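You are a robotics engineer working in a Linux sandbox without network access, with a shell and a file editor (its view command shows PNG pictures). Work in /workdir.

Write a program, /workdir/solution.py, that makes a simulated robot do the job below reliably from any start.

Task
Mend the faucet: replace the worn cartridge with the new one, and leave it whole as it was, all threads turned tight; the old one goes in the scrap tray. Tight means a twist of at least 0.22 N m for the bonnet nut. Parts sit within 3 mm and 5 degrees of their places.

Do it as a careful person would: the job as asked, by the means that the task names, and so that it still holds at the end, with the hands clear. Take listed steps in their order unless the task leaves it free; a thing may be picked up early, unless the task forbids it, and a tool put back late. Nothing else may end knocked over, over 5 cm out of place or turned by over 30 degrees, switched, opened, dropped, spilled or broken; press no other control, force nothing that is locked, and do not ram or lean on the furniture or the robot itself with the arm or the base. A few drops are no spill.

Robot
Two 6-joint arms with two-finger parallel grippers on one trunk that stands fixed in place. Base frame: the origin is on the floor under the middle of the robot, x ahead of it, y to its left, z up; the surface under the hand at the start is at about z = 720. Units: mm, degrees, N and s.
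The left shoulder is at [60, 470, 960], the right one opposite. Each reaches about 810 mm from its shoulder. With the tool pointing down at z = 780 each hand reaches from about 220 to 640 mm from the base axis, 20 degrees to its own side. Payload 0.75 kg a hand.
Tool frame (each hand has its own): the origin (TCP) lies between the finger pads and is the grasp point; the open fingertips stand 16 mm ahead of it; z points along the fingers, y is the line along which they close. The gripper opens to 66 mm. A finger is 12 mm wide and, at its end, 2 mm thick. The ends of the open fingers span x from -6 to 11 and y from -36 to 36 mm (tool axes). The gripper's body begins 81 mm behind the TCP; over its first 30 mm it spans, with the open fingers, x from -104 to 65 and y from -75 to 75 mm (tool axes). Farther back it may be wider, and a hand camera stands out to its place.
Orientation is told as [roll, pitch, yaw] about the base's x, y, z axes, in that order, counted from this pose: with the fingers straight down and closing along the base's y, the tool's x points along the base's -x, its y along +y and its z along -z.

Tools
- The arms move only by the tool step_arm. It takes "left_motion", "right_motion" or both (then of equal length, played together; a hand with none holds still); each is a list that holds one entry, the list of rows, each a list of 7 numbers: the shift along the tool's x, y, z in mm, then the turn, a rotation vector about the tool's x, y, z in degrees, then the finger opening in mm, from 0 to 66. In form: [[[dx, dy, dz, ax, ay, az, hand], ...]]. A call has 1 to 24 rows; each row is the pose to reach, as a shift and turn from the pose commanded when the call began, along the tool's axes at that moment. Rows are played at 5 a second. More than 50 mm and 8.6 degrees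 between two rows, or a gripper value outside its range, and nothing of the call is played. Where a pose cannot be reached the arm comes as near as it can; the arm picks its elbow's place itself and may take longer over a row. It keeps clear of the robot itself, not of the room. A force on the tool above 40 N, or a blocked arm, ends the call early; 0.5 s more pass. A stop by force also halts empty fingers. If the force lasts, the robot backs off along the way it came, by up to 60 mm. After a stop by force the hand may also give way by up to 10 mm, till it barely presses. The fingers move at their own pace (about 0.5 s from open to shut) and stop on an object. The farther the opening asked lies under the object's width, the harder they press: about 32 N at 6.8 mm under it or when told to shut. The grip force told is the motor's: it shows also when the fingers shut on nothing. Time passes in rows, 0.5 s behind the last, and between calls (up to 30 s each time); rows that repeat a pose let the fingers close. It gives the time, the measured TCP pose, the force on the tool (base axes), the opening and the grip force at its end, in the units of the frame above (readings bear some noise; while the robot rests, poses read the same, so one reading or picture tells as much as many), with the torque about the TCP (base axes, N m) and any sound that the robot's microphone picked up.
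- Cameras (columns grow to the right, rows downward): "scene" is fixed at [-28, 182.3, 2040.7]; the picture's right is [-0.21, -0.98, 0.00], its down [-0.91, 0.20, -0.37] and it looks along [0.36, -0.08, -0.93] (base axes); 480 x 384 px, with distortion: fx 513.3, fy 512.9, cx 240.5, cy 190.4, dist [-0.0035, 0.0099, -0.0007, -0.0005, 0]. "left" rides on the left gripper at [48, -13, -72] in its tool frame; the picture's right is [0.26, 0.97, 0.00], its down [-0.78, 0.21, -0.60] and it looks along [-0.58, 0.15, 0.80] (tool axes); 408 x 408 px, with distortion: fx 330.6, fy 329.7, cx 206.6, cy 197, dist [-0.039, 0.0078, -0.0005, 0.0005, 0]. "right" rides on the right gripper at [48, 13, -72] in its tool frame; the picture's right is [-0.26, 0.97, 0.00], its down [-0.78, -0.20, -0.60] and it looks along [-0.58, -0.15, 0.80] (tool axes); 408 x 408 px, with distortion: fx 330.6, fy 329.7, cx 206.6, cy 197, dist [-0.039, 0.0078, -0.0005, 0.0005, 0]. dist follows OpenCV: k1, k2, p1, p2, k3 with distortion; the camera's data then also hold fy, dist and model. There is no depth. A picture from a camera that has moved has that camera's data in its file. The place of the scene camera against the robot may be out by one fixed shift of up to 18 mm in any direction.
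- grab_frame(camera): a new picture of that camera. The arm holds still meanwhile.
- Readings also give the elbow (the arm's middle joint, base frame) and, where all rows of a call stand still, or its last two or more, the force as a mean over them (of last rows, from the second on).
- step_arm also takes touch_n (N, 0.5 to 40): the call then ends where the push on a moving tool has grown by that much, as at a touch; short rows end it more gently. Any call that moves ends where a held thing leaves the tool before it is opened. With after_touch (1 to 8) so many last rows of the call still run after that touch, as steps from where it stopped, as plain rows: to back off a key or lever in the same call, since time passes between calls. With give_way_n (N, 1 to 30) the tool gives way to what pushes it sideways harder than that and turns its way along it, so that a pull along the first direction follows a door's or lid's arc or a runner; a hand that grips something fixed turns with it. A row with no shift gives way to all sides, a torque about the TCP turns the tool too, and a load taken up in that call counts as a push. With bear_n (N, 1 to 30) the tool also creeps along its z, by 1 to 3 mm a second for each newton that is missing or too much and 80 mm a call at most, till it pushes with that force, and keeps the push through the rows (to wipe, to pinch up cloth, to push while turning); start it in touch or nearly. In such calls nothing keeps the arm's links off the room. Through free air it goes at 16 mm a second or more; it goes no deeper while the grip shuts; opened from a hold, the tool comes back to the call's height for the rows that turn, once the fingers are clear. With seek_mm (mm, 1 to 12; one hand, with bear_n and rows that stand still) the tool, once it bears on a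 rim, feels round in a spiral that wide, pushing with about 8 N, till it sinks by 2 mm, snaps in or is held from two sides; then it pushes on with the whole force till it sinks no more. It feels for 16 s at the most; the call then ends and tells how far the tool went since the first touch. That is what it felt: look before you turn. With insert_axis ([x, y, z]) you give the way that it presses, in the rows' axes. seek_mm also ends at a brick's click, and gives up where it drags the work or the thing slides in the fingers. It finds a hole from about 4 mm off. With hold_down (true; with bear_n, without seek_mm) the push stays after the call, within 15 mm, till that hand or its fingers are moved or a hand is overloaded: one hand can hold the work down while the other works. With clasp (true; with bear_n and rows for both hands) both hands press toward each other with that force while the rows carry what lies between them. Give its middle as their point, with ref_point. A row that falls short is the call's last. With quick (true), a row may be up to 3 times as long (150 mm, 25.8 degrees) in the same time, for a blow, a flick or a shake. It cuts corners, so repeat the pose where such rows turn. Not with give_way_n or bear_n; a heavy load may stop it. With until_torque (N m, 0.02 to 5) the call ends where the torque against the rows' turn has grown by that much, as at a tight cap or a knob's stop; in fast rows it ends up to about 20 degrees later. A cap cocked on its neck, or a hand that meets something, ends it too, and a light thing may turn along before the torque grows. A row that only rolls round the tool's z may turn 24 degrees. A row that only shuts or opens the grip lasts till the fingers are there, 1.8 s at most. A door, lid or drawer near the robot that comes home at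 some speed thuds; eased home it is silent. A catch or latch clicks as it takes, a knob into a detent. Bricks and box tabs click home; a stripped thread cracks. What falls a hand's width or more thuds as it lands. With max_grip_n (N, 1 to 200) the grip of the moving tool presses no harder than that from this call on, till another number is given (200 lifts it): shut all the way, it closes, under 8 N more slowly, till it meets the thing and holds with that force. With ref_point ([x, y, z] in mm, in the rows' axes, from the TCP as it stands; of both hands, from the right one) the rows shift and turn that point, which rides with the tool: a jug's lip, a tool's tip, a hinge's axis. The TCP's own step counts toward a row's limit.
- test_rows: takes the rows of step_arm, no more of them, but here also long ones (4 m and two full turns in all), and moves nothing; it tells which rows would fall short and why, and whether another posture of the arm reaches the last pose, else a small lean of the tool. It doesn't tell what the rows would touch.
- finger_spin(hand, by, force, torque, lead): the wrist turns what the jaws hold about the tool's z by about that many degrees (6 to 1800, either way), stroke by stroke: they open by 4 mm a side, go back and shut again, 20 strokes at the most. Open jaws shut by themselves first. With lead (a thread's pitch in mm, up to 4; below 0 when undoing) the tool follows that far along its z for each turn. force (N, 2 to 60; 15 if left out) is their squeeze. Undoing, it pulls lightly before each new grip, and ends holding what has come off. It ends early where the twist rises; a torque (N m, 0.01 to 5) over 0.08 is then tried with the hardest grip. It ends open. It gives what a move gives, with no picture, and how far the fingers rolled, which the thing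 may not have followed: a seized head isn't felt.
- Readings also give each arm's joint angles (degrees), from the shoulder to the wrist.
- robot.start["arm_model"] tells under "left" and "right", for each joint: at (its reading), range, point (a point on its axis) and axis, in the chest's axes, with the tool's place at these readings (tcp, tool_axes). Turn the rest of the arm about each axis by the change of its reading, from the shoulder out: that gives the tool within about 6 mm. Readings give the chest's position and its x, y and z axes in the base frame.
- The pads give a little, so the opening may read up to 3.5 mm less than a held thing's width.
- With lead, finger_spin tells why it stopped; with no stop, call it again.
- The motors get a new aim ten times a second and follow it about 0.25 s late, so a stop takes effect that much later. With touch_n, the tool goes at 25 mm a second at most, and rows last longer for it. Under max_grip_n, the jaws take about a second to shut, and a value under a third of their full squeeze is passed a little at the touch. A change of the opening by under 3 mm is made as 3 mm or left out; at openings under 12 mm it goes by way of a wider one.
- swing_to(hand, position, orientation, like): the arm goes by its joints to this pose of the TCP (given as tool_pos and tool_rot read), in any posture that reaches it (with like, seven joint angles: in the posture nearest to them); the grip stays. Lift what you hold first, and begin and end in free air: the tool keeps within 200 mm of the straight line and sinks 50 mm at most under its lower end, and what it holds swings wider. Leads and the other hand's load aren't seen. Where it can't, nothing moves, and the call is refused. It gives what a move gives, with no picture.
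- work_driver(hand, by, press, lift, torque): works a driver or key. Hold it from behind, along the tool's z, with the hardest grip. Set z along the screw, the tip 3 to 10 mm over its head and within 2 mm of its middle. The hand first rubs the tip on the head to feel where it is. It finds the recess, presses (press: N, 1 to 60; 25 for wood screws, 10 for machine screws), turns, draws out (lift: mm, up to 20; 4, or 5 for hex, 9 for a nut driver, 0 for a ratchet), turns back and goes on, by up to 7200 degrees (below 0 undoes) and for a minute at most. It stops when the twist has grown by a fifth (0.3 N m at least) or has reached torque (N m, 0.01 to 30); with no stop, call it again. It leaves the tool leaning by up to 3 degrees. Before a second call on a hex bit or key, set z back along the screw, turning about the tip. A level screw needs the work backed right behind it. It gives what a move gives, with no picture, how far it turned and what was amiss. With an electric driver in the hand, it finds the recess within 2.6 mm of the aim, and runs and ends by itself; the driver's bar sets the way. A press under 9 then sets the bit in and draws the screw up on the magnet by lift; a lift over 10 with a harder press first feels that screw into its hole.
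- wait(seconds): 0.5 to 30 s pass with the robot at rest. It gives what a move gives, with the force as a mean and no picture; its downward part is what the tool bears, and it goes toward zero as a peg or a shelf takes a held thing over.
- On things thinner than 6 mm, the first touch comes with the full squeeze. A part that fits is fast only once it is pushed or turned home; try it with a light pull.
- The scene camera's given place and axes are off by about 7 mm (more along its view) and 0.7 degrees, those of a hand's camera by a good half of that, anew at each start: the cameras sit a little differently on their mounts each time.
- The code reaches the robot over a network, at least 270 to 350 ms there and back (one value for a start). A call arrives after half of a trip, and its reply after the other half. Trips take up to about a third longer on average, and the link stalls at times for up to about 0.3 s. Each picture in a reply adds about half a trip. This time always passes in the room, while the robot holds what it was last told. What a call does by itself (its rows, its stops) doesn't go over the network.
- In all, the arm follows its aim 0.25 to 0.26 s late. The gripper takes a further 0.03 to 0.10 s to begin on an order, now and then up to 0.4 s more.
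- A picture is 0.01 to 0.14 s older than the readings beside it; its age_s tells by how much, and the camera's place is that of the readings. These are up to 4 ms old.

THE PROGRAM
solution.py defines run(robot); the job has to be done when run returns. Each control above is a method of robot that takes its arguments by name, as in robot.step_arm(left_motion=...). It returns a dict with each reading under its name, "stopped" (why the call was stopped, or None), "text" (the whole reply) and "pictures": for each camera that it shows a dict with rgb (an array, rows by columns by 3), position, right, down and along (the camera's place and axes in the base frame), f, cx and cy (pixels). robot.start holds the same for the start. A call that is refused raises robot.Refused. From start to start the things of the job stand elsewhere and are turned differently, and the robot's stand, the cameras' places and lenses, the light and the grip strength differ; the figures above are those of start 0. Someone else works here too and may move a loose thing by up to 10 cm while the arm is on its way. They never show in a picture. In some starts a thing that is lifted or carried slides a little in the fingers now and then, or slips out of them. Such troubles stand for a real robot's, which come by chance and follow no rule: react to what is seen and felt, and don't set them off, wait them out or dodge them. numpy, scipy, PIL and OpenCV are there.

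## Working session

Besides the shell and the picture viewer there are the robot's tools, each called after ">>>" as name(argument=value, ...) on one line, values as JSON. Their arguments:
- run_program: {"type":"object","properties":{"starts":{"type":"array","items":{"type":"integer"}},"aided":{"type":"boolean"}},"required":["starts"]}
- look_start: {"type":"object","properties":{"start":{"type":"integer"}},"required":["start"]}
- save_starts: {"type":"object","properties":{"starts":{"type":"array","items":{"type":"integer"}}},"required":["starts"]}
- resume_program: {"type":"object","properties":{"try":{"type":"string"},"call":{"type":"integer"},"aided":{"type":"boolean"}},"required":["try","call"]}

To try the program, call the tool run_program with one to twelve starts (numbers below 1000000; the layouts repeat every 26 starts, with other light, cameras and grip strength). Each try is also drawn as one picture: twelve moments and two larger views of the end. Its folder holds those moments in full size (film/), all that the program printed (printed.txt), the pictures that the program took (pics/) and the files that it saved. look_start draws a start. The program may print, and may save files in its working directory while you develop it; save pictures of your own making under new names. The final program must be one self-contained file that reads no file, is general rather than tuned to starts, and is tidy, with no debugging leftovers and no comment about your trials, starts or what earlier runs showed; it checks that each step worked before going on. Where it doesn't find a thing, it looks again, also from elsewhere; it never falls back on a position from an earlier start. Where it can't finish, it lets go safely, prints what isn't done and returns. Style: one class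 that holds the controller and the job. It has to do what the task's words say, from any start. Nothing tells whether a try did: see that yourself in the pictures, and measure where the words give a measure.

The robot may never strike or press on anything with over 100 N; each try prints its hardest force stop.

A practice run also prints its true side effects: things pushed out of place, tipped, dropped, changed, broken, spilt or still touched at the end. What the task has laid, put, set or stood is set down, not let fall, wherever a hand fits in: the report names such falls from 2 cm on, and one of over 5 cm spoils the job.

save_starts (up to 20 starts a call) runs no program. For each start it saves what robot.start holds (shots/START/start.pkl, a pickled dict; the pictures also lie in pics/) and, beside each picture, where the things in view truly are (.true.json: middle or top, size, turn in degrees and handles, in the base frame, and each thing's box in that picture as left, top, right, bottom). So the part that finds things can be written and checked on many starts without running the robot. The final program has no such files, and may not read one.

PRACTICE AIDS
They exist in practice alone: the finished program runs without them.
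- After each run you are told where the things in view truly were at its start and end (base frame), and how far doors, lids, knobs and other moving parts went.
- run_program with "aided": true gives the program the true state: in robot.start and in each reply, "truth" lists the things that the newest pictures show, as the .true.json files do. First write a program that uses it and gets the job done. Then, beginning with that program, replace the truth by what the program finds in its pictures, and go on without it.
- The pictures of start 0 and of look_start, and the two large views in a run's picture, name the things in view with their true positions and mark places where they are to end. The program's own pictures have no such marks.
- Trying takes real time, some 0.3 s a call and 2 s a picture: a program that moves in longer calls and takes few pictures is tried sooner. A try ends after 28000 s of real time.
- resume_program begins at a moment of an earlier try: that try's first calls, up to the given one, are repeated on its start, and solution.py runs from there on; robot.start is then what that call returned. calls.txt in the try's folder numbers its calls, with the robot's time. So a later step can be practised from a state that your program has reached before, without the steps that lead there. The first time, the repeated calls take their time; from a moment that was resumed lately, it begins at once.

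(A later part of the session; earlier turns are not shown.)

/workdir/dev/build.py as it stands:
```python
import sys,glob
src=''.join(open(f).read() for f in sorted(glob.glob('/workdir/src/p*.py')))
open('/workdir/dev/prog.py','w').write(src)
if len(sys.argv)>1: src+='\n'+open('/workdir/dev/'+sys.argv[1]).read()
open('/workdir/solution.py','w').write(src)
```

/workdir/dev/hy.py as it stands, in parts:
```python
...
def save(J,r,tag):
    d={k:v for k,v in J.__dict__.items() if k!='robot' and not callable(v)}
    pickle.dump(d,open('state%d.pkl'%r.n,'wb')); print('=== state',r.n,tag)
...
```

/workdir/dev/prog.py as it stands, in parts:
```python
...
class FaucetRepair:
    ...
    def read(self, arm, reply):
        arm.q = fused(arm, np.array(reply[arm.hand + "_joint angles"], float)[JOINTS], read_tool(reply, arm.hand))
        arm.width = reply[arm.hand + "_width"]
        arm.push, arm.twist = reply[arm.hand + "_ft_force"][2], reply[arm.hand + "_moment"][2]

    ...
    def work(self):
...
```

>>> run_program(starts=[64,65,66,67,68,69,70,71,72,73,74,75])

```text
start 64: the program ran to its end; ended at 848 s after 424 calls; force stops 0; side effects: none; picture: runs/047_start64/film.png
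truly, at the start (base frame, mm): new cartridge middle [330.0, 126.0, 758.0], turned -162.0 degrees; trim dome middle [470.0, 100.0, 856.0], turned -90.0 degrees; faucet lever middle [439.0, 100.0, 892.0], turned -90.0 degrees; scrap tray top [454.0, -89.0, 724.0], turned 155.0 degrees; scrap tray middle [454.0, -89.0, 734.0], turned 155.0 degrees
truly, at the end (base frame, mm): trim dome middle [470.0, 100.0, 856.0], turned -90.0 degrees; faucet lever middle [439.0, 100.0, 892.0], turned -90.0 degrees; worn cartridge middle [454.0, -89.0, 763.0], turned -46.0 degrees; scrap tray top [454.0, -89.0, 724.0], turned 155.0 degrees
The faucet is mended, and the worn cartridge is in the scrap tray.

start 65: the program ran to its end; ended at 726 s after 149 calls; force stops 0; side effects: faucet lever on the floor; picture: runs/047_start65/film.png
truly, at the start (base frame, mm): new cartridge middle [281.0, 121.0, 758.0], turned 164.0 degrees; trim dome middle [403.0, 191.0, 856.0], turned -45.0 degrees; faucet lever middle [381.0, 169.0, 892.0], turned -45.0 degrees; scrap tray top [514.0, -64.0, 724.0], turned 16.0 degrees; scrap tray middle [514.0, -64.0, 734.0], turned 16.0 degrees; faucet leaflet middle [656.0, 348.0, 853.0], turned -25.0 degrees
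truly, at the end (base frame, mm): new cartridge middle [280.0, 122.0, 759.0], turned 162.0 degrees; bonnet nut middle [403.0, 191.0, 852.0], turned -45.0 degrees; trim dome middle [403.0, 191.0, 856.0], turned -45.0 degrees; faucet lever middle [258.0, -213.0, 19.0], turned 56.0 degrees; worn cartridge middle [402.0, 190.0, 853.0], turned -45.0 degrees; scrap tray top [514.0, -64.0, 724.0], turned 16.0 degrees
Mishap: the lever has slipped out of the fingers
Not done: the lever is not brought to the table.
Not done: the dome is not brought to the table.
Not done: the bonnet nut is not brought to the table.
Not done: the worn cartridge is not brought to the tray.
Not done: the new cartridge is not brought to the faucet.
Not done: the bonnet nut is not brought to the faucet.
Not done: the dome is not brought to the faucet.
Not done: the lever is not brought to the faucet.

start 66: the program ran to its end; ended at 908 s after 454 calls; force stops 1, the hardest at 40 N; side effects: none; picture: runs/047_start66/film.png
truly, at the start (base frame, mm): new cartridge middle [352.0, -69.0, 758.0], turned -129.0 degrees; trim dome middle [520.0, 150.0, 856.0], turned -90.0 degrees; faucet lever middle [489.0, 150.0, 892.0], turned -90.0 degrees; scrap tray top [510.0, -140.0, 724.0], turned -90.0 degrees; scrap tray middle [510.0, -140.0, 734.0], turned -90.0 degrees
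truly, at the end (base frame, mm): trim dome middle [520.0, 150.0, 856.0], turned -90.0 degrees; faucet lever middle [489.0, 149.0, 892.0], turned -88.0 degrees; worn cartridge middle [513.0, -141.0, 763.0], turned -54.0 degrees; scrap tray top [510.0, -140.0, 724.0], turned -90.0 degrees
Mishap: a straight move runs out of reach
The faucet is mended, and the worn cartridge is in the scrap tray.

start 67: the program ran to its end; ended at 821 s after 416 calls; force stops 0; side effects: none; picture: runs/047_start67/film.png
truly, at the start (base frame, mm): new cartridge middle [428.0, 8.0, 758.0], turned -117.0 degrees; trim dome middle [474.0, 191.0, 856.0], turned -45.0 degrees; faucet lever middle [452.0, 169.0, 892.0], turned -45.0 degrees; scrap tray top [576.0, -50.0, 724.0], turned 38.0 degrees; scrap tray middle [576.0, -50.0, 734.0], turned 38.0 degrees
truly, at the end (base frame, mm): trim dome middle [474.0, 191.0, 856.0], turned -55.0 degrees; faucet lever middle [452.0, 169.0, 892.0], turned -45.0 degrees; worn cartridge middle [546.0, -70.0, 763.0], turned 39.0 degrees; scrap tray top [576.0, -50.0, 724.0], turned 38.0 degrees
The faucet is mended, and the worn cartridge is in the scrap tray.

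start 68: the program ran to its end; ended at 872 s after 439 calls; force stops 0; side effects: none; picture: runs/047_start68/film.png
truly, at the start (base frame, mm): new cartridge middle [578.0, 89.0, 758.0], turned -58.0 degrees; trim dome middle [403.0, 120.0, 856.0], turned -45.0 degrees; faucet lever middle [381.0, 98.0, 892.0], turned -45.0 degrees; scrap tray top [601.0, -92.0, 724.0], turned -45.0 degrees
truly, at the end (base frame, mm): trim dome middle [403.0, 120.0, 856.0], turned -45.0 degrees; faucet lever middle [381.0, 99.0, 892.0], turned -46.0 degrees; worn cartridge middle [596.0, -99.0, 763.0], turned -55.0 degrees
Mishap: the new cartridge can't be put in place as it is held
The faucet is mended, and the worn cartridge is in the scrap tray.

start 69: the program ran to its end; ended at 914 s after 460 calls; force stops 1, the hardest at 40 N; side effects: none; picture: runs/047_start69/film.png
truly, at the start (base frame, mm): new cartridge middle [529.0, -51.0, 758.0], turned -147.0 degrees; trim dome middle [420.0, 50.0, 856.0], turned -90.0 degrees; faucet lever middle [389.0, 50.0, 892.0], turned -90.0 degrees; scrap tray top [313.0, -153.0, 724.0], turned -17.0 degrees; scrap tray middle [313.0, -153.0, 734.0], turned -17.0 degrees; faucet leaflet middle [723.0, 67.0, 853.0], turned -87.0 degrees
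truly, at the end (base frame, mm): trim dome middle [420.0, 50.0, 856.0], turned -100.0 degrees; faucet lever middle [389.0, 51.0, 892.0], turned -91.0 degrees; worn cartridge middle [316.0, -151.0, 763.0], turned -39.0 degrees; scrap tray top [313.0, -153.0, 724.0], turned -17.0 degrees
Mishap: the new cartridge can't be put in place as it is held
The faucet is mended, and the worn cartridge is in the scrap tray.

start 70: the program ran to its end; ended at 434 s after 158 calls; force stops 0; side effects: faucet nut is still touched; picture: runs/047_start70/film.png
truly, at the start (base frame, mm): new cartridge middle [417.0, -48.0, 758.0], turned -73.0 degrees; trim dome middle [403.0, 120.0, 856.0], turned -45.0 degrees; faucet lever middle [381.0, 98.0, 892.0], turned -45.0 degrees; scrap tray top [601.0, -92.0, 724.0], turned -45.0 degrees
truly, at the end (base frame, mm): new cartridge middle [417.0, -48.0, 758.0], turned -73.0 degrees; bonnet nut middle [405.0, 118.0, 1104.0], turned 62.0 degrees; trim dome middle [456.0, 279.0, 736.0], turned -147.0 degrees; faucet lever middle [303.0, 346.0, 739.0], turned -117.0 degrees; worn cartridge middle [402.0, 119.0, 853.0], turned -45.0 degrees; scrap tray top [601.0, -92.0, 724.0], turned -45.0 degrees; faucet leaflet middle [671.0, 234.0, 853.0], turned -63.0 degrees
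Mishap: the bonnet nut can't be put in place as it is held
Mishap: there is no place to set the bonnet nut down
Mishap: there is no place to set the bonnet nut down
Mishap: there is no place to set the bonnet nut down
Mishap: there is no place to set the bonnet nut down
Mishap: there is no place to set the bonnet nut down
Mishap: there is no place to set the bonnet nut down
Mishap: there is no place to set the bonnet nut down
Mishap: there is no place to set the bonnet nut down
Mishap: there is no place to set the bonnet nut down
Not done: the bonnet nut is not brought to the table.
Not done: the worn cartridge is not brought to the tray.
Not done: the new cartridge is not brought to the faucet.
Not done: the bonnet nut is not brought to the faucet.
Not done: the dome is not brought to the faucet.
Not done: the lever is not brought to the faucet.
Mishap: there is no place to set the bonnet nut down
Mishap: there is no place to set the bonnet nut down
Mishap: there is no place to set the bonnet nut down
Mishap: there is no place to set the bonnet nut down
Mishap: there is no place to set the bonnet nut down
Mishap: there is no place to set the bonnet nut down
Mishap: there is no place to set the bonnet nut down
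Mishap: there is no place to set the bonnet nut down
Mishap: there is no place to set the bonnet nut down
Mishap: there is no place to set the bonnet nut down
Not done: the hands are not clear.

start 71: the program ran to its end; ended at 1011 s after 490 calls; force stops 0; side effects: none; picture: runs/047_start71/film.png
truly, at the start (base frame, mm): new cartridge middle [307.0, -8.0, 758.0], turned 52.0 degrees; trim dome middle [403.0, 120.0, 856.0], turned -45.0 degrees; faucet lever middle [381.0, 98.0, 892.0], turned -45.0 degrees; scrap tray top [480.0, -78.0, 724.0], turned -140.0 degrees; scrap tray middle [480.0, -78.0, 734.0], turned -140.0 degrees; faucet leaflet middle [606.0, 391.0, 853.0], turned -49.0 degrees
truly, at the end (base frame, mm): trim dome middle [403.0, 120.0, 856.0], turned -45.0 degrees; faucet lever middle [381.0, 98.0, 892.0], turned -45.0 degrees; worn cartridge middle [484.0, -78.0, 763.0], turned -48.0 degrees; scrap tray top [480.0, -78.0, 724.0], turned -140.0 degrees; faucet leaflet middle [607.0, 392.0, 853.0], turned -50.0 degrees
Mishap: the lever has slipped out of the fingers
The faucet is mended, and the worn cartridge is in the scrap tray.

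start 72: the program ran to its end; ended at 899 s after 437 calls; force stops 1, the hardest at 47 N; side effects: none; picture: runs/047_start72/film.png
truly, at the start (base frame, mm): new cartridge middle [350.0, 32.0, 758.0], turned 79.0 degrees; trim dome middle [403.0, 120.0, 856.0], turned -45.0 degrees; faucet lever middle [381.0, 98.0, 892.0], turned -45.0 degrees; scrap tray top [601.0, -92.0, 724.0], turned -45.0 degrees; faucet leaflet middle [664.0, 250.0, 853.0], turned -51.0 degrees
truly, at the end (base frame, mm): trim dome middle [403.0, 120.0, 856.0], turned -55.0 degrees; faucet lever middle [381.0, 98.0, 892.0], turned -45.0 degrees; worn cartridge middle [595.0, -100.0, 763.0], turned -54.0 degrees; scrap tray top [601.0, -92.0, 724.0], turned -45.0 degrees
Mishap: the lever has slipped out of the fingers
The faucet is mended, and the worn cartridge is in the scrap tray.

start 73: the program ran to its end; ended at 3240 s after 867 calls; force stops 1, the hardest at 41 N; side effects: none; picture: runs/047_start73/film.png
truly, at the start (base frame, mm): new cartridge middle [348.0, -58.0, 758.0], turned -48.0 degrees; trim dome middle [520.0, 150.0, 856.0], turned -90.0 degrees; faucet lever middle [489.0, 150.0, 892.0], turned -90.0 degrees; scrap tray top [491.0, -31.0, 724.0], turned -174.0 degrees; scrap tray middle [491.0, -31.0, 734.0], turned -174.0 degrees
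truly, at the end (base frame, mm): new cartridge middle [518.0, 150.0, 853.0], turned -90.0 degrees; bonnet nut middle [520.0, 150.0, 852.0], turned 7.0 degrees; trim dome middle [520.0, 150.0, 856.0], turned -93.0 degrees; faucet lever middle [694.0, 126.0, 739.0], turned 65.0 degrees; worn cartridge middle [467.0, -31.0, 763.0], turned 165.0 degrees; scrap tray top [491.0, -31.0, 724.0], turned -174.0 degrees
Mishap: the lever has slipped out of the fingers
Mishap: neither arm can bring the lever to the faucet
Mishap: neither arm can bring the lever to the faucet
Mishap: neither arm can bring the lever to the faucet
Mishap: neither arm can bring the lever to the faucet
Mishap: neither arm can bring the lever to the faucet
Mishap: neither arm can bring the lever to the faucet
Mishap: neither arm can bring the lever to the faucet
Mishap: neither arm can bring the lever to the faucet
Mishap: neither arm can bring the lever to the faucet
Mishap: neither arm can bring the lever to the faucet
Not done: the lever is not brought to the faucet.

start 74: the program ran to its end; ended at 913 s after 460 calls; force stops 1, the hardest at 44 N; side effects: none; picture: runs/047_start74/film.png
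truly, at the start (base frame, mm): new cartridge middle [547.0, 65.0, 758.0], turned -45.0 degrees; trim dome middle [420.0, 50.0, 856.0], turned -90.0 degrees; faucet lever middle [389.0, 50.0, 892.0], turned -90.0 degrees; scrap tray top [304.0, -133.0, 724.0], turned -63.0 degrees; scrap tray middle [304.0, -133.0, 734.0], turned -63.0 degrees
truly, at the end (base frame, mm): trim dome middle [420.0, 50.0, 856.0], turned -90.0 degrees; faucet lever middle [389.0, 50.0, 892.0], turned -90.0 degrees; worn cartridge middle [303.0, -133.0, 763.0], turned -36.0 degrees
Mishap: the fingers have missed the bonnet nut
The faucet is mended, and the worn cartridge is in the scrap tray.

start 75: the program ran to its end; ended at 877 s after 425 calls; force stops 0; side effects: none; picture: runs/047_start75/film.png
truly, at the start (base frame, mm): new cartridge middle [454.0, -36.0, 758.0], turned 39.0 degrees; trim dome middle [474.0, 120.0, 856.0], turned -45.0 degrees; faucet lever middle [452.0, 98.0, 892.0], turned -45.0 degrees; scrap tray top [573.0, -115.0, 724.0], turned 62.0 degrees
truly, at the end (base frame, mm): trim dome middle [474.0, 120.0, 856.0], turned -35.0 degrees; faucet lever middle [452.0, 98.0, 892.0], turned -45.0 degrees; worn cartridge middle [577.0, -114.0, 763.0], turned -55.0 degrees; scrap tray top [573.0, -115.0, 724.0], turned 62.0 degrees
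The faucet is mended, and the worn cartridge is in the scrap tray.
```

View /workdir/runs/047_start65/film.png

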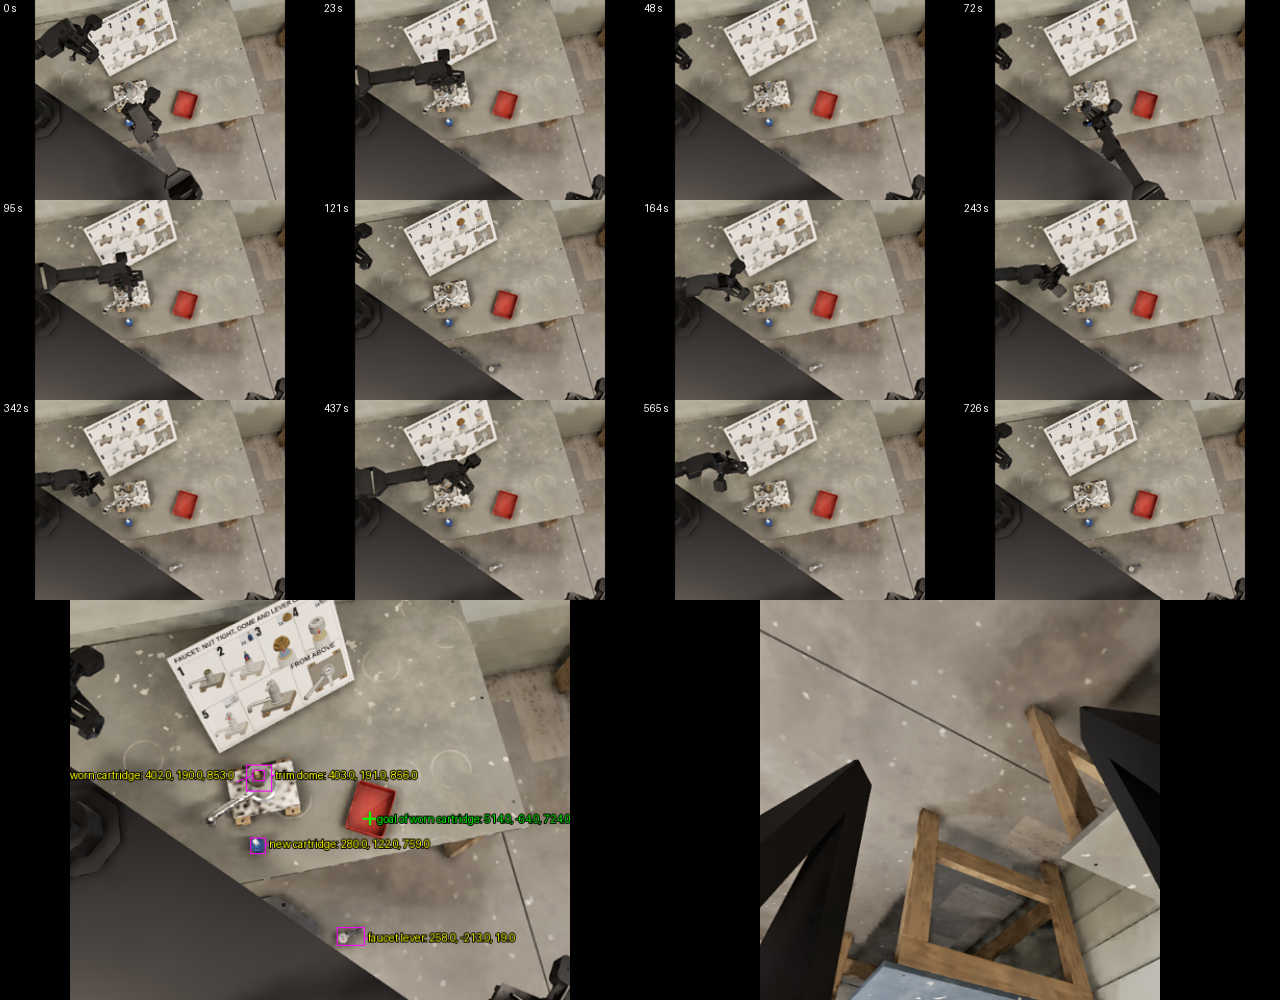

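View /workdir/runs/047_start70/film.png

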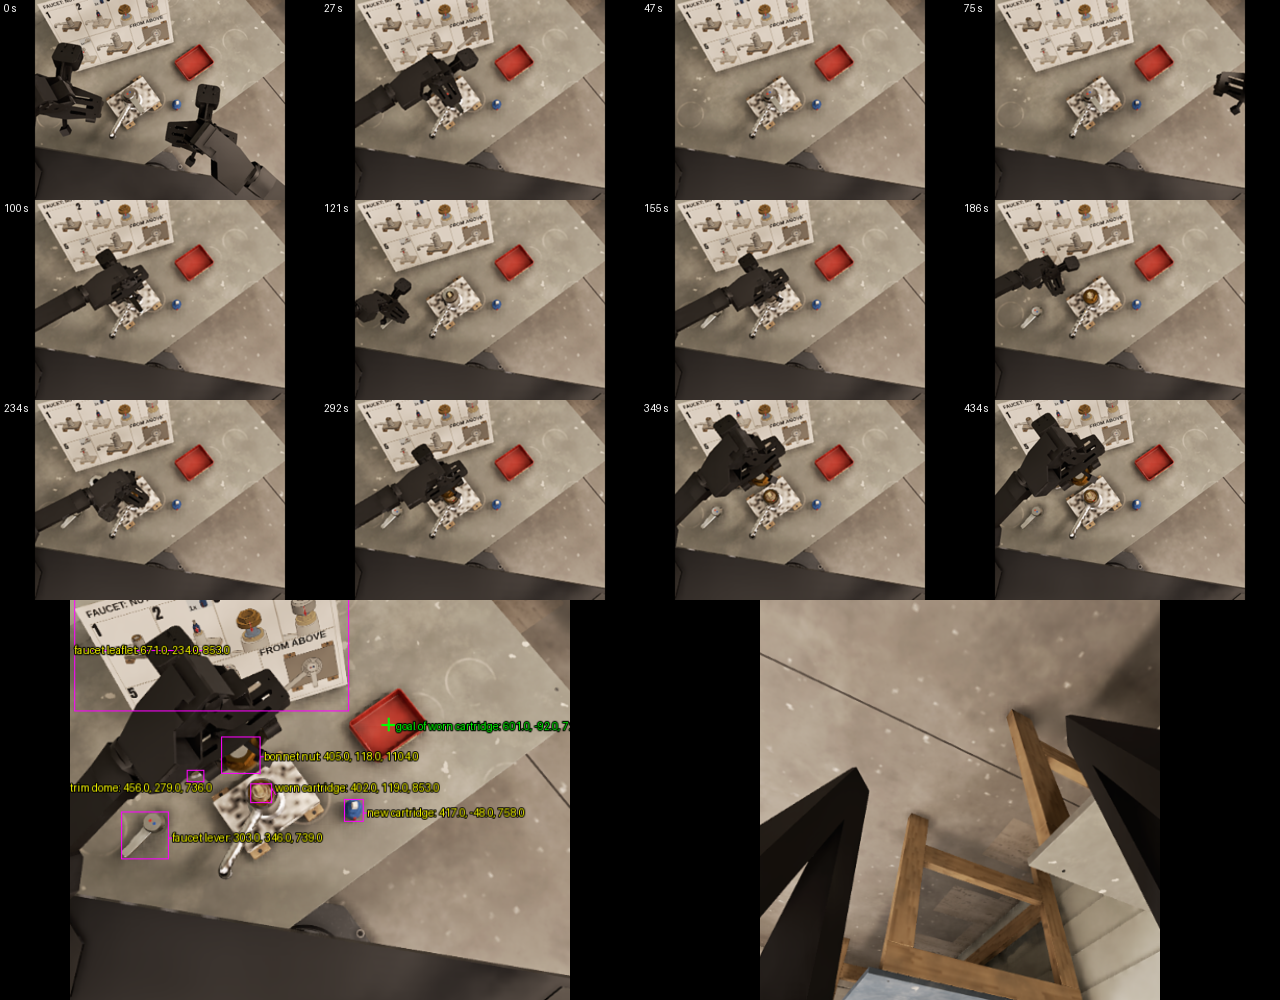

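View /workdir/runs/047_start73/film.png

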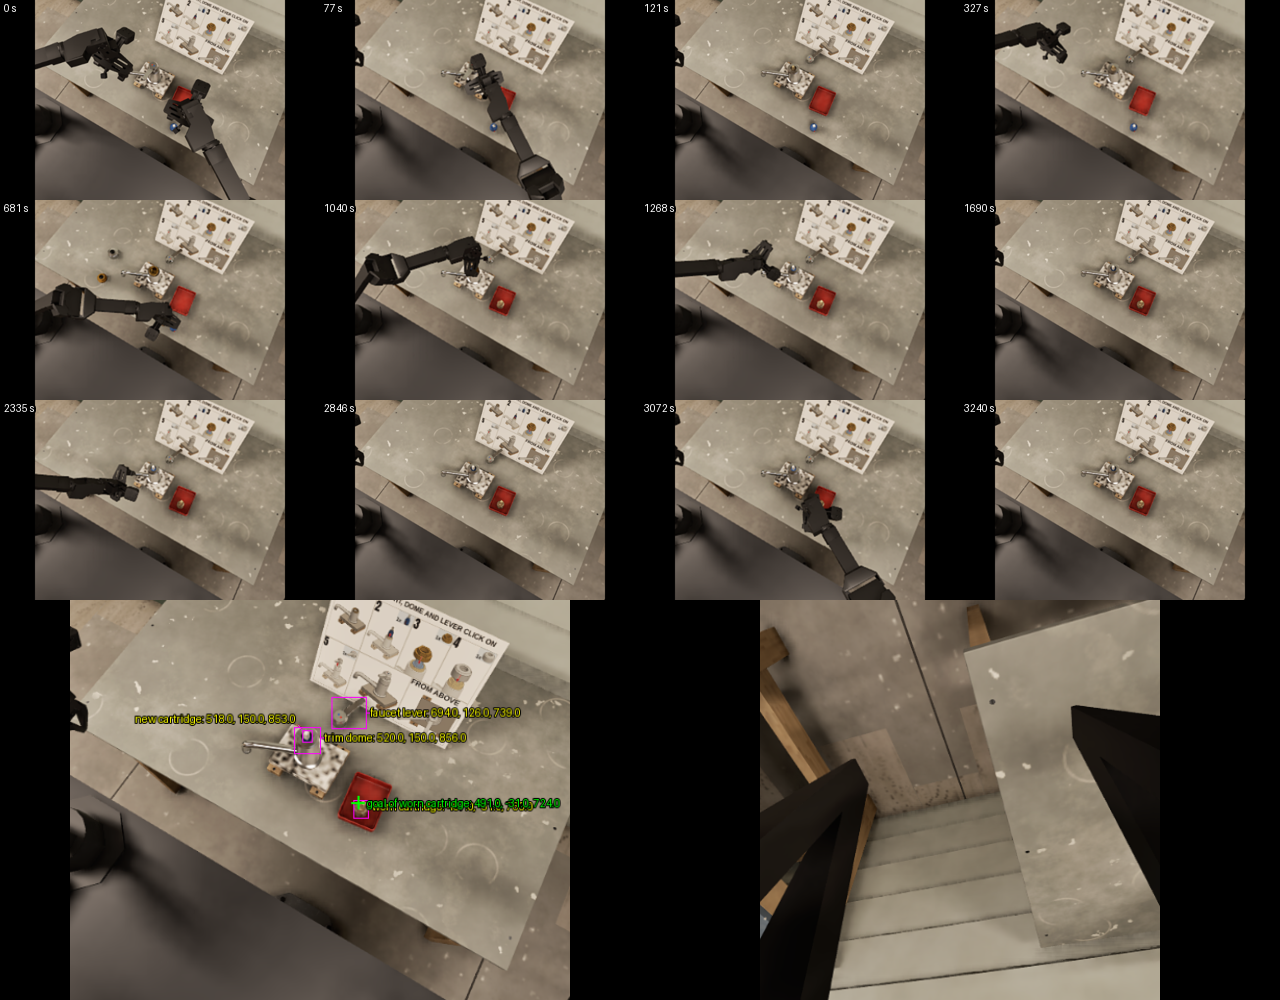

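```bash
cd /workdir; cat dev/x4.py; cat dev/x4r.py; ls runs/047_start70/pics | tail -8; grep -n -v "step_arm$\|swing_to$\|grab_frame$" runs/047_start65/calls.txt | head
```

```text
exec(open('/workdir/dev/hy.py').read())
def run(robot):
    import builtins
    out=open('trace.txt','w'); P=builtins.print
    def pr(*a,**k):
        k.pop('file',None); P(*a,file=out,flush=True,**k); s=str(a[0]) if a else ''
        if s.startswith(('Mishap','Not done','The faucet','JUMP','Trace')): P('[%d]'%globals().get('SPY',SimpleNamespace(n=0)).n,*[str(x)[:150] for x in a])
    globals()['print']=pr
    J,r,resumed=begin(robot); globals()['SPY']=r; r.arms=J.arms
    trace(J,r,'bear draw grip check_hold sight gauge plan enter sweep nip_up press_home free_hands identify seek hand_over'.split()); record(J,r)
    persist=J.persist; bring=J.bring; J.done=getattr(J,'done',0); skip=[J.done]
    def b(*a):
        save(J,r,a)
        try: return bring(*a)
        except (RuntimeError,robot.Refused): raise
        except Exception: pr('Trace',traceback.format_exc()[-150:]); P(traceback.format_exc(),file=out); raise
    def p(step,*a):
        if resumed and step==J.survey: return True
        if a and skip[0]: skip[0]-=1; return True
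        o=persist(step,*a); J.done+=bool(a); return o
    J.persist=p; J.bring=b
    J.work()
    pickle.dump(r.log,open('log.pkl','wb')); pickle.dump(r.views,open('views.pkl','wb'))
exec(open('/workdir/dev/hy.py').read())
def run(robot):
    import builtins
    out=open('trace.txt','w'); P=builtins.print
    def pr(*a,**k):
        k.pop('file',None); P(*a,file=out,flush=True,**k); s=str(a[0]) if a else ''
        if s.startswith(('Mishap','Not done','The faucet','JUMP','Trace')): P('[%d]'%globals().get('SPY',SimpleNamespace(n=0)).n,*[str(x)[:150] for x in a])
    globals()['print']=pr
    J,r,resumed=begin(robot); globals()['SPY']=r; r.arms=J.arms
    trace(J,r,'bear draw grip check_hold sight gauge plan enter sweep nip_up press_home free_hands identify seek hand_over'.split()); record(J,r)
    persist=J.persist; bring=J.bring; J.done=getattr(J,'done',0); skip=[J.done]
    def b(*a):
        save(J,r,a)
        try: return bring(*a)
        except (RuntimeError,robot.Refused): raise
        except Exception: pr('Trace',traceback.format_exc()[-150:]); P(traceback.format_exc(),file=out); raise
    def p(step,*a):
        if resumed and step==J.survey: return True
        if a and skip[0]: skip[0]-=1; return True
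        o=persist(step,*a); J.done+=bool(a); return o
    J.persist=p; J.bring=b
    if resumed: globals()["STEPS"]=STEPS[:J.done+1]
    J.work()
    pickle.dump(r.log,open('log.pkl','wb')); pickle.dump(r.views,open('views.pkl','wb'))
192_left.json
192_left.png
193_left.json
193_left.png
195_left.json
195_left.png
196_left.json
196_left.png
```

```bash
cd /workdir/dev; python - <<'E'
s=open('x4.py').read()
s=s.replace("    globals()['print']=pr\n","""        if s.startswith('Mishap'):
            seen.append(str(a[1]))
            if seen[-2:]==[seen[-1]]*2: raise Enough()
    class Enough(BaseException): pass
    seen=[]
    globals()['print']=pr
""").replace("    J.work()\n","    try: J.work()\n    except Enough: save(J,r,('end',))\n")
open('x4s.py','w').write(s)
E
cat hy.py | head -70; python build.py x4s.py
```

```text
exec(open('/workdir/dev/hx.py').read())
import os,copy,traceback
def trace(J,r,names,verbose=()):
    def wrap(k):
        f=getattr(J,k)
        def g(*a,**kw):
            n0=r.n; t0=time.process_time(); arm=next((x for x in a if isinstance(x,SimpleNamespace)),None)
            try: o=f(*a,**kw)
            except RuntimeError as e:
                print('%4d-%d %s RAISES %s'%(n0,r.n,k,e)); raise
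            s=''
            if k=='bear': s='most %.0f left %.1f'%(a[2],o)+' off %s'%gap_to(a[1],true_tool(arm))
            if k=='settle': s='off %s'%gap_to(a[1],true_tool(arm))
            if k in('grip',): s='w %.1f hold %s'%(arm.width,between(FINGERS_DOWN,arm.hold))
            if k=='check_hold': s='w %.1f hold %s'%(arm.width,between(FINGERS_DOWN,arm.hold))+cmp(r,arm.held,true_tool(arm)@arm.hold)
            if k=='sight': s='%s %s'%(a[1],o)+cmp(r,a[1],J.places[a[1]])
            if k=='calibrate': s='%s n=%d F %s %.1f'%(arm.error,len(arm.sightings),J.places['faucet'][:2,3],yaw_of(J.places['faucet']))
            if k=='sight_faucet': s='none' if o is None else str(gap_to(raised(J.places['faucet'],RIM),o))
            if k=='roll': s='%.0f %s q6 %.1f twist %.2f'%(a[1],o,arm.q[5],arm.twist)
            if k=='plan': s='%s %s tool %s tilt %.0f -> %s'%(a,o.arm.hand,o.tool[:3,3],tilt_of(o.tool@FINGERS_DOWN),o.goal if isinstance(o.goal,str) else np.array(o.goal))
            if k=='nip_up': s='%s twist %.2f'%(o,arm.twist)
            if k in('sweep',): s=str(o)
            if k=='gauge': s='%s %.1f'%(a[1],o)+cmp(r,a[1],J.places[a[1]])
            if k=='draw': s='%.0f %s'%(a[1],o)
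            if k=='identify': s='%s at %s score %.2f'%(a[0],a[1],o[0])+(cmp(r,a[0],o[1],5) if o[1] is not None else '')
            if k=='seek': s='%s %s %s'%(a[0],o,J.fitted)
            if k=='travel': s=str(true_tool(arm)[:3,3])
            print('%4d-%d t%.0f %s %s %s'%(n0,r.n,r.t,k,arm.hand[0] if arm else '',s))
            return o
        setattr(J,k,g)
    for k in names: wrap(k)
MID=dict(lever=(30.5,0,19),dome=(0,0,16),nut=(0,0,11.2),worn=(1.45,0,38.3),new=(1.45,0,38.3),tray=(0,0,14))
def cmp(r,name,place,age=0):
    t=r.truth.get(name)
    if not t or r.when.get(name)<r.n-age: return ''
    return ' | est-true %s yaw %.0f/%.0f tilt %.0f/%.0f'%(carry(place,MID[name])-t['centre'],yaw_of(place),wrapped(t['yaw']-90),tilt_of(place),t['tilt'])
def save(J,r,tag):
    d={k:v for k,v in J.__dict__.items() if k!='robot' and not callable(v)}
    pickle.dump(d,open('state%d.pkl'%r.n,'wb')); print('=== state',r.n,tag)
def begin(robot):
    if len(robot.start.get('pictures',{}))==3:
        r=Spy(robot); return FaucetRepair(r),r,False
    tr,n=min((l.split() for l in open('/workdir/dev/resume.txt')),key=lambda c:abs(float(open('/workdir/runs/%s/calls.txt'%c[0]).readlines()[int(c[1])-1].split()[1])-robot.start['t']))
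    r=Spy(robot,int(n)); J=FaucetRepair.__new__(FaucetRepair); J.__dict__.update(pickle.load(open('/workdir/runs/%s/state%s.pkl'%(tr,n),'rb'))); J.robot=r; J.variant=0
    return J,r,True
def shot(J,r,name):
    J.look(J.main); t=r.truth.get(name); print('   TRUTH',name,t and (t['centre'],t['yaw'],t['tilt'],t['foot_top_z']),r.when.get(name)==r.n)

def record(J,r):
    J_look=J.look; r.views=[]
    def look(arm,fingers=False):
        v=J_look(arm,fingers); import inspect
        pic={k:x for k,x in r.last['pictures'][arm.hand].items() if k!='rgb'}
        r.views.append(dict(n=r.n,pic=pic,camera=v['camera'],tool=true_tool(arm),width=arm.width,hand=arm.hand,held=arm.held,hold=arm.hold,places=dict(J.places),fitted=list(J.fitted),
            caller=[f.function for f in inspect.stack(0)[1:6] if f.function!='g'],truth={k:t for k,t in r.truth.items() if r.when[k]==r.n}))
        return v
    J.look=look
```

>>> run_program(starts=[70,73,65,68], aided=true)

```text
start 70: the program ran to its end; ended at 960 s after 467 calls; force stops 0; side effects: none; picture: runs/048_start70/film.png
truly, at the start (base frame, mm): new cartridge middle [417.0, -48.0, 758.0], turned -73.0 degrees; trim dome middle [403.0, 120.0, 856.0], turned -45.0 degrees; faucet lever middle [381.0, 98.0, 892.0], turned -45.0 degrees; scrap tray top [601.0, -92.0, 724.0], turned -45.0 degrees
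truly, at the end (base frame, mm): trim dome middle [403.0, 120.0, 856.0], turned -45.0 degrees; faucet lever middle [381.0, 99.0, 892.0], turned -46.0 degrees; worn cartridge middle [602.0, -94.0, 763.0], turned -145.0 degrees; scrap tray top [601.0, -92.0, 724.0], turned -45.0 degrees
[210] Mishap: the worn cartridge can't be put in place as it is held
[467] The faucet is mended, and the worn cartridge is in the scrap tray.

start 73: the program ran to its end; ended at 839 s after 392 calls; force stops 1, the hardest at 40 N; side effects: none; picture: runs/048_start73/film.png
truly, at the start (base frame, mm): new cartridge middle [348.0, -58.0, 758.0], turned -48.0 degrees; trim dome middle [520.0, 150.0, 856.0], turned -90.0 degrees; faucet lever middle [489.0, 150.0, 892.0], turned -90.0 degrees; scrap tray top [491.0, -31.0, 724.0], turned -174.0 degrees; scrap tray middle [491.0, -31.0, 734.0], turned -174.0 degrees
truly, at the end (base frame, mm): new cartridge middle [518.0, 150.0, 854.0], turned -90.0 degrees; bonnet nut middle [358.0, -9.0, 731.0], turned 39.0 degrees; trim dome middle [346.0, 197.0, 736.0], turned -134.0 degrees; faucet lever middle [514.0, 427.0, 739.0], turned -96.0 degrees; worn cartridge middle [466.0, -44.0, 763.0], turned -135.0 degrees; scrap tray top [491.0, -31.0, 724.0], turned -174.0 degrees; scrap tray middle [491.0, -31.0, 734.0], turned -174.0 degrees
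[313] JUMP nut 154 [345.0, 323.0, 731.0] -> [395.0, 265.0, 731.0] tilt 0
[324] Mishap: the bonnet nut has slipped out of the fingers
[392] Mishap: the bonnet nut has slipped out of the fingers

start 65: the program ran to its end; ended at 868 s after 428 calls; force stops 0; side effects: none; picture: runs/048_start65/film.png
truly, at the start (base frame, mm): new cartridge middle [281.0, 121.0, 758.0], turned 164.0 degrees; trim dome middle [403.0, 191.0, 856.0], turned -45.0 degrees; faucet lever middle [381.0, 169.0, 892.0], turned -45.0 degrees; scrap tray top [514.0, -64.0, 724.0], turned 16.0 degrees; scrap tray middle [514.0, -64.0, 734.0], turned 16.0 degrees; faucet leaflet middle [656.0, 348.0, 853.0], turned -25.0 degrees
truly, at the end (base frame, mm): trim dome middle [403.0, 191.0, 856.0], turned -45.0 degrees; faucet lever middle [381.0, 170.0, 892.0], turned -47.0 degrees; worn cartridge middle [514.0, -64.0, 763.0], turned -48.0 degrees; scrap tray top [514.0, -64.0, 724.0], turned 16.0 degrees
[428] The faucet is mended, and the worn cartridge is in the scrap tray.

start 68: the program ran to its end; ended at 912 s after 451 calls; force stops 1, the hardest at 40 N; side effects: none; picture: runs/048_start68/film.png
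truly, at the start (base frame, mm): new cartridge middle [578.0, 89.0, 758.0], turned -58.0 degrees; trim dome middle [403.0, 120.0, 856.0], turned -45.0 degrees; faucet lever middle [381.0, 98.0, 892.0], turned -45.0 degrees; scrap tray top [601.0, -92.0, 724.0], turned -45.0 degrees
truly, at the end (base frame, mm): trim dome middle [403.0, 120.0, 856.0], turned -45.0 degrees; faucet lever middle [381.0, 99.0, 892.0], turned -45.0 degrees; worn cartridge middle [594.0, -99.0, 763.0], turned -55.0 degrees
[451] The faucet is mended, and the worn cartridge is in the scrap tray.
```

```bash
cd /workdir; ls runs/047_start70/pics | grep png | tr '\n' ' '; python - <<'E'
from PIL import Image
import glob
fs=sorted(glob.glob('/workdir/runs/047_start70/pics/*_left.png'))
fs=fs[-16:-8]
print(fs)
im=Image.new('RGB',(408*4,408*2))
for i,f in enumerate(fs): im.paste(Image.open(f),(408*(i%4),408*(i//4)))
im.save('/workdir/dev/s.png')
E
grep -v "bear\|nip_up" runs/048_start70/trace.txt | sed -n 1,60p | cut -c1-200
```

```text
000_left.png 000_right.png 000_scene.png 006_scene.png 008_left.png 011_left.png 015_left.png 019_left.png 021_left.png 027_right.png 030_right.png 034_right.png 041_left.png 057_left.png 063_left.png 077_left.png 082_left.png 096_left.png 102_left.png 115_left.png 120_left.png 162_left.png 165_left.png 167_left.png 170_left.png 172_left.png 175_left.png 177_left.png 180_left.png 182_left.png 183_left.png 184_left.png 186_left.png 187_left.png 188_left.png 190_left.png 191_left.png 192_left.png 193_left.png 195_left.png 196_left.png ['/workdir/runs/047_start70/pics/172_left.png', '/workdir/runs/047_start70/pics/175_left.png', '/workdir/runs/047_start70/pics/177_left.png', '/workdir/runs/047_start70/pics/180_left.png', '/workdir/runs/047_start70/pics/182_left.png',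 '/workdir/runs/047_start70/pics/183_left.png', '/workdir/runs/047_start70/pics/184_left.png', '/workdir/runs/047_start70/pics/186_left.png']
=== state 25 ('lever', 'table')
  25-25 t70 plan  ('lever', 'table') left tool [ 407.47  126.82  894.00] tilt 0 -> table
  30-30 t86 gauge  lever 0.3 | est-true [ 5.34  6.83  0.00] yaw -134/-135 tilt 0/0
  32-33 t93 grip l w 43.0 hold [  0.10   0.00 -20.58  -0.07   0.32 179.83]
   >> 35 step_arm None ['heard: pop']
  33-41 t103 draw l 22 True
  42-43 t104 check_hold l w 43.0 hold [  0.64  -0.14 -20.89  -1.08   0.78 179.48] | est-true [ 5.63  6.03 -0.04] yaw -135/-135 tilt 1/0
  46-47 t114 check_hold l w 43.0 hold [   0.72   -0.08  -20.93    1.21   -0.46 -179.07] | est-true [ 1.18  4.41  0.27] yaw 155/153 tilt 0/1
  59-60 t133 sight l lever True | est-true [ 1.64  4.83  0.53] yaw 152/151 tilt 0/0
=== state 60 ('dome', 'table')
  60-60 t133 plan  ('dome', 'table') left tool [ 407.94  126.71  865.00] tilt 0 -> table
  64-64 t143 gauge  dome 0.1 | est-true [ 4.94  6.71  0.00] yaw -134/-135 tilt 0/0
  66-67 t150 grip l w 55.6 hold [  0.05  -0.00 -24.26  -0.07   0.03 179.95]
   >> 69 step_arm None ['heard: pop']
  67-74 t159 draw l 17 True
  75-76 t161 check_hold l w 55.6 hold [  0.15  -0.07 -24.42  -0.06   0.23 179.62] | est-true [ 5.15  6.44  0.32] yaw -134/-135 tilt 0/0
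  80-81 t174 check_hold l w 55.6 hold [  0.18  -0.04 -24.40  -0.16   0.04 179.60] | est-true [ 2.23  8.18  0.37] yaw 125/124 tilt 0/0
  92-93 t191 sight l dome True | est-true [ 2.59  7.90 -0.64] yaw 125/124 tilt 0/0
=== state 93 ('nut', 'table')
  93-93 t191 plan  ('nut', 'table') left tool [ 408.02  126.69  862.00] tilt 0 -> table
  97-97 t202 gauge  nut -0.0 | est-true [ 5.02  6.69  0.20] yaw -134/-135 tilt 0/0
  99-99 t208 sweep l [-60, 250]
 100-101 t213 grip l w 50.0 hold [  0.35   0.00 -21.50  -0.13   0.02  69.76]
 104-105 t226 grip l w 49.3 hold [  0.68   0.00 -22.31  -0.12  -0.19  69.86]
 109-110 t241 grip l w 50.0 hold [  0.26   0.00 -22.72   0.09  -0.01  70.04]
 114-115 t255 grip l w 49.7 hold [  0.89   0.00 -23.72   0.04  -0.17  69.86]
 119-120 t270 grip l w 49.7 hold [ -0.06   0.00 -21.95   0.29   0.12  70.28]
 123-124 t280 grip l w 50.4 hold [  0.03   0.00 -23.00  -0.05   0.44 179.76]
 124-131 t288 draw l 13 True
 132-133 t291 check_hold l w 50.4 hold [  0.14  -0.02 -18.54  -0.43   0.18 179.40] | est-true [ 4.94  6.61  0.28] yaw -135/-30 tilt 1/0
 136-137 t303 check_hold l w 50.4 hold [  0.13  -0.07 -18.47  -0.57   0.46 177.73] | est-true [ 0.47  7.44 -0.20] yaw 102/-152 tilt 0/0
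 147-148 t319 sight l nut True | est-true [ 0.91  6.60  0.19] yaw 91/-150 tilt 0/0
=== state 148 ('worn', 'tray')
 148-148 t319 plan  ('worn', 'tray') left tool [ 408.08  126.78  883.50] tilt 0 -> [ 286.85    0.58    0.00]
 152-152 t338 gauge  worn -0.0 | est-true [ 5.08  6.74 -0.20] yaw -134/-135 tilt 0/0
 154-155 t345 grip l w 8.8 hold [  -0.47    0.00  -68.46   -0.37   -0.20 -179.84]
 155-173 t368 draw l 39 True
 174-175 t370 check_hold l w 9.1 hold [  -1.01   -0.85  -70.30   -1.82   -1.50 -179.42] | est-true [ 4.75  7.23 -1.80] yaw -133/-135 tilt 2/1
 180-181 t389 check_hold l w 8.8 hold [  -0.71   -0.34  -69.37   -0.84   -0.67 -179.20] | est-true [ 6.61  5.74 -2.28] yaw 0/-2 tilt 1/1
 191-192 t405 sight l worn True | est-true [ 6.57  5.98 -1.77] yaw -1/-2 tilt 0/0
=== state 192 ('worn', 'tray')
 192-192 t405 plan  ('worn', 'tray') right tool [286.38  -0.96 787.77] tilt 10 -> tray
 199-200 t434 sight r worn True | est-true [ 1.63  6.32 -0.54] yaw -2/-2 tilt 0/0
 202-203 t441 grip r w 9.1 hold [-10.08  -0.00 -69.07  -0.12  10.00  -0.05]
 204-205 t443 check_hold r w 9.1 hold [ -9.97   0.26 -68.51   0.10  10.93  -0.05] | est-true [ 2.59  7.07 -0.26] yaw -2/-2 tilt 1/0
 208-209 t452 check_hold r w 8.8 hold [ -9.57   0.12 -68.42   0.03  10.28   0.12] | est-true [ 3.00  3.31 -2.07] yaw 35/34 tilt 1/1
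 209-210 t452 sight r tray True | est-true [ 1.00  4.00  0.00] yaw 135/-135 tilt 0/0
Mishap: the worn cartridge can't be put in place as it is held
 211-212 t456 check_hold r w 8.8 hold [ -9.60  -0.02 -68.46  -0.07  10.34   0.25] | est-true [ 4.24  3.83 -1.66] yaw 35/34 tilt 1/1
 210-229 t484 free_hands  
=== state 229 ('worn', 'tray')
 229-229 t484 plan  ('worn', 'tray') right tool [ 467.09 -169.03  787.89] tilt 18 -> tray
 231-232 t495 sight r worn True | est-true [ 0.37  5.01 -2.36] yaw 36/36 tilt 0/0
 235-236 t504 grip r w 9.1 hold [-18.00   0.00 -67.61  13.68  14.38  89.31]
 237-238 t506 check_hold r w 9.1 hold [-17.38  -1.09 -68.25  13.72  15.44  89.24] | est-true [ 1.79  5.55 -2.33] yaw 36/35 tilt 1/0
 242-243 t518 check_hold r w 9.1 hold [-17.06  -0.88 -67.70  13.06  14.65  89.56] | est-true [ 3.03  2.70 -1.89] yaw 126/125 tilt 0/1
 243-244 t518 sight r tray True | est-true [ 1.00  0.00  0.00] yaw 135/-135 tilt 0/0
 245-246 t521 check_hold r w 8.8 hold [-18.65  -0.69 -67.28  14.95  16.31  88.76] | est-true [ 2.82  2.81 -2.68] yaw 125/124 tilt 3/1
 255-256 t536 sight r worn True | est-true [ 2.57  3.14 -2.51] yaw 126/125 tilt 0/0
=== state 256 ('new', 'faucet')
```

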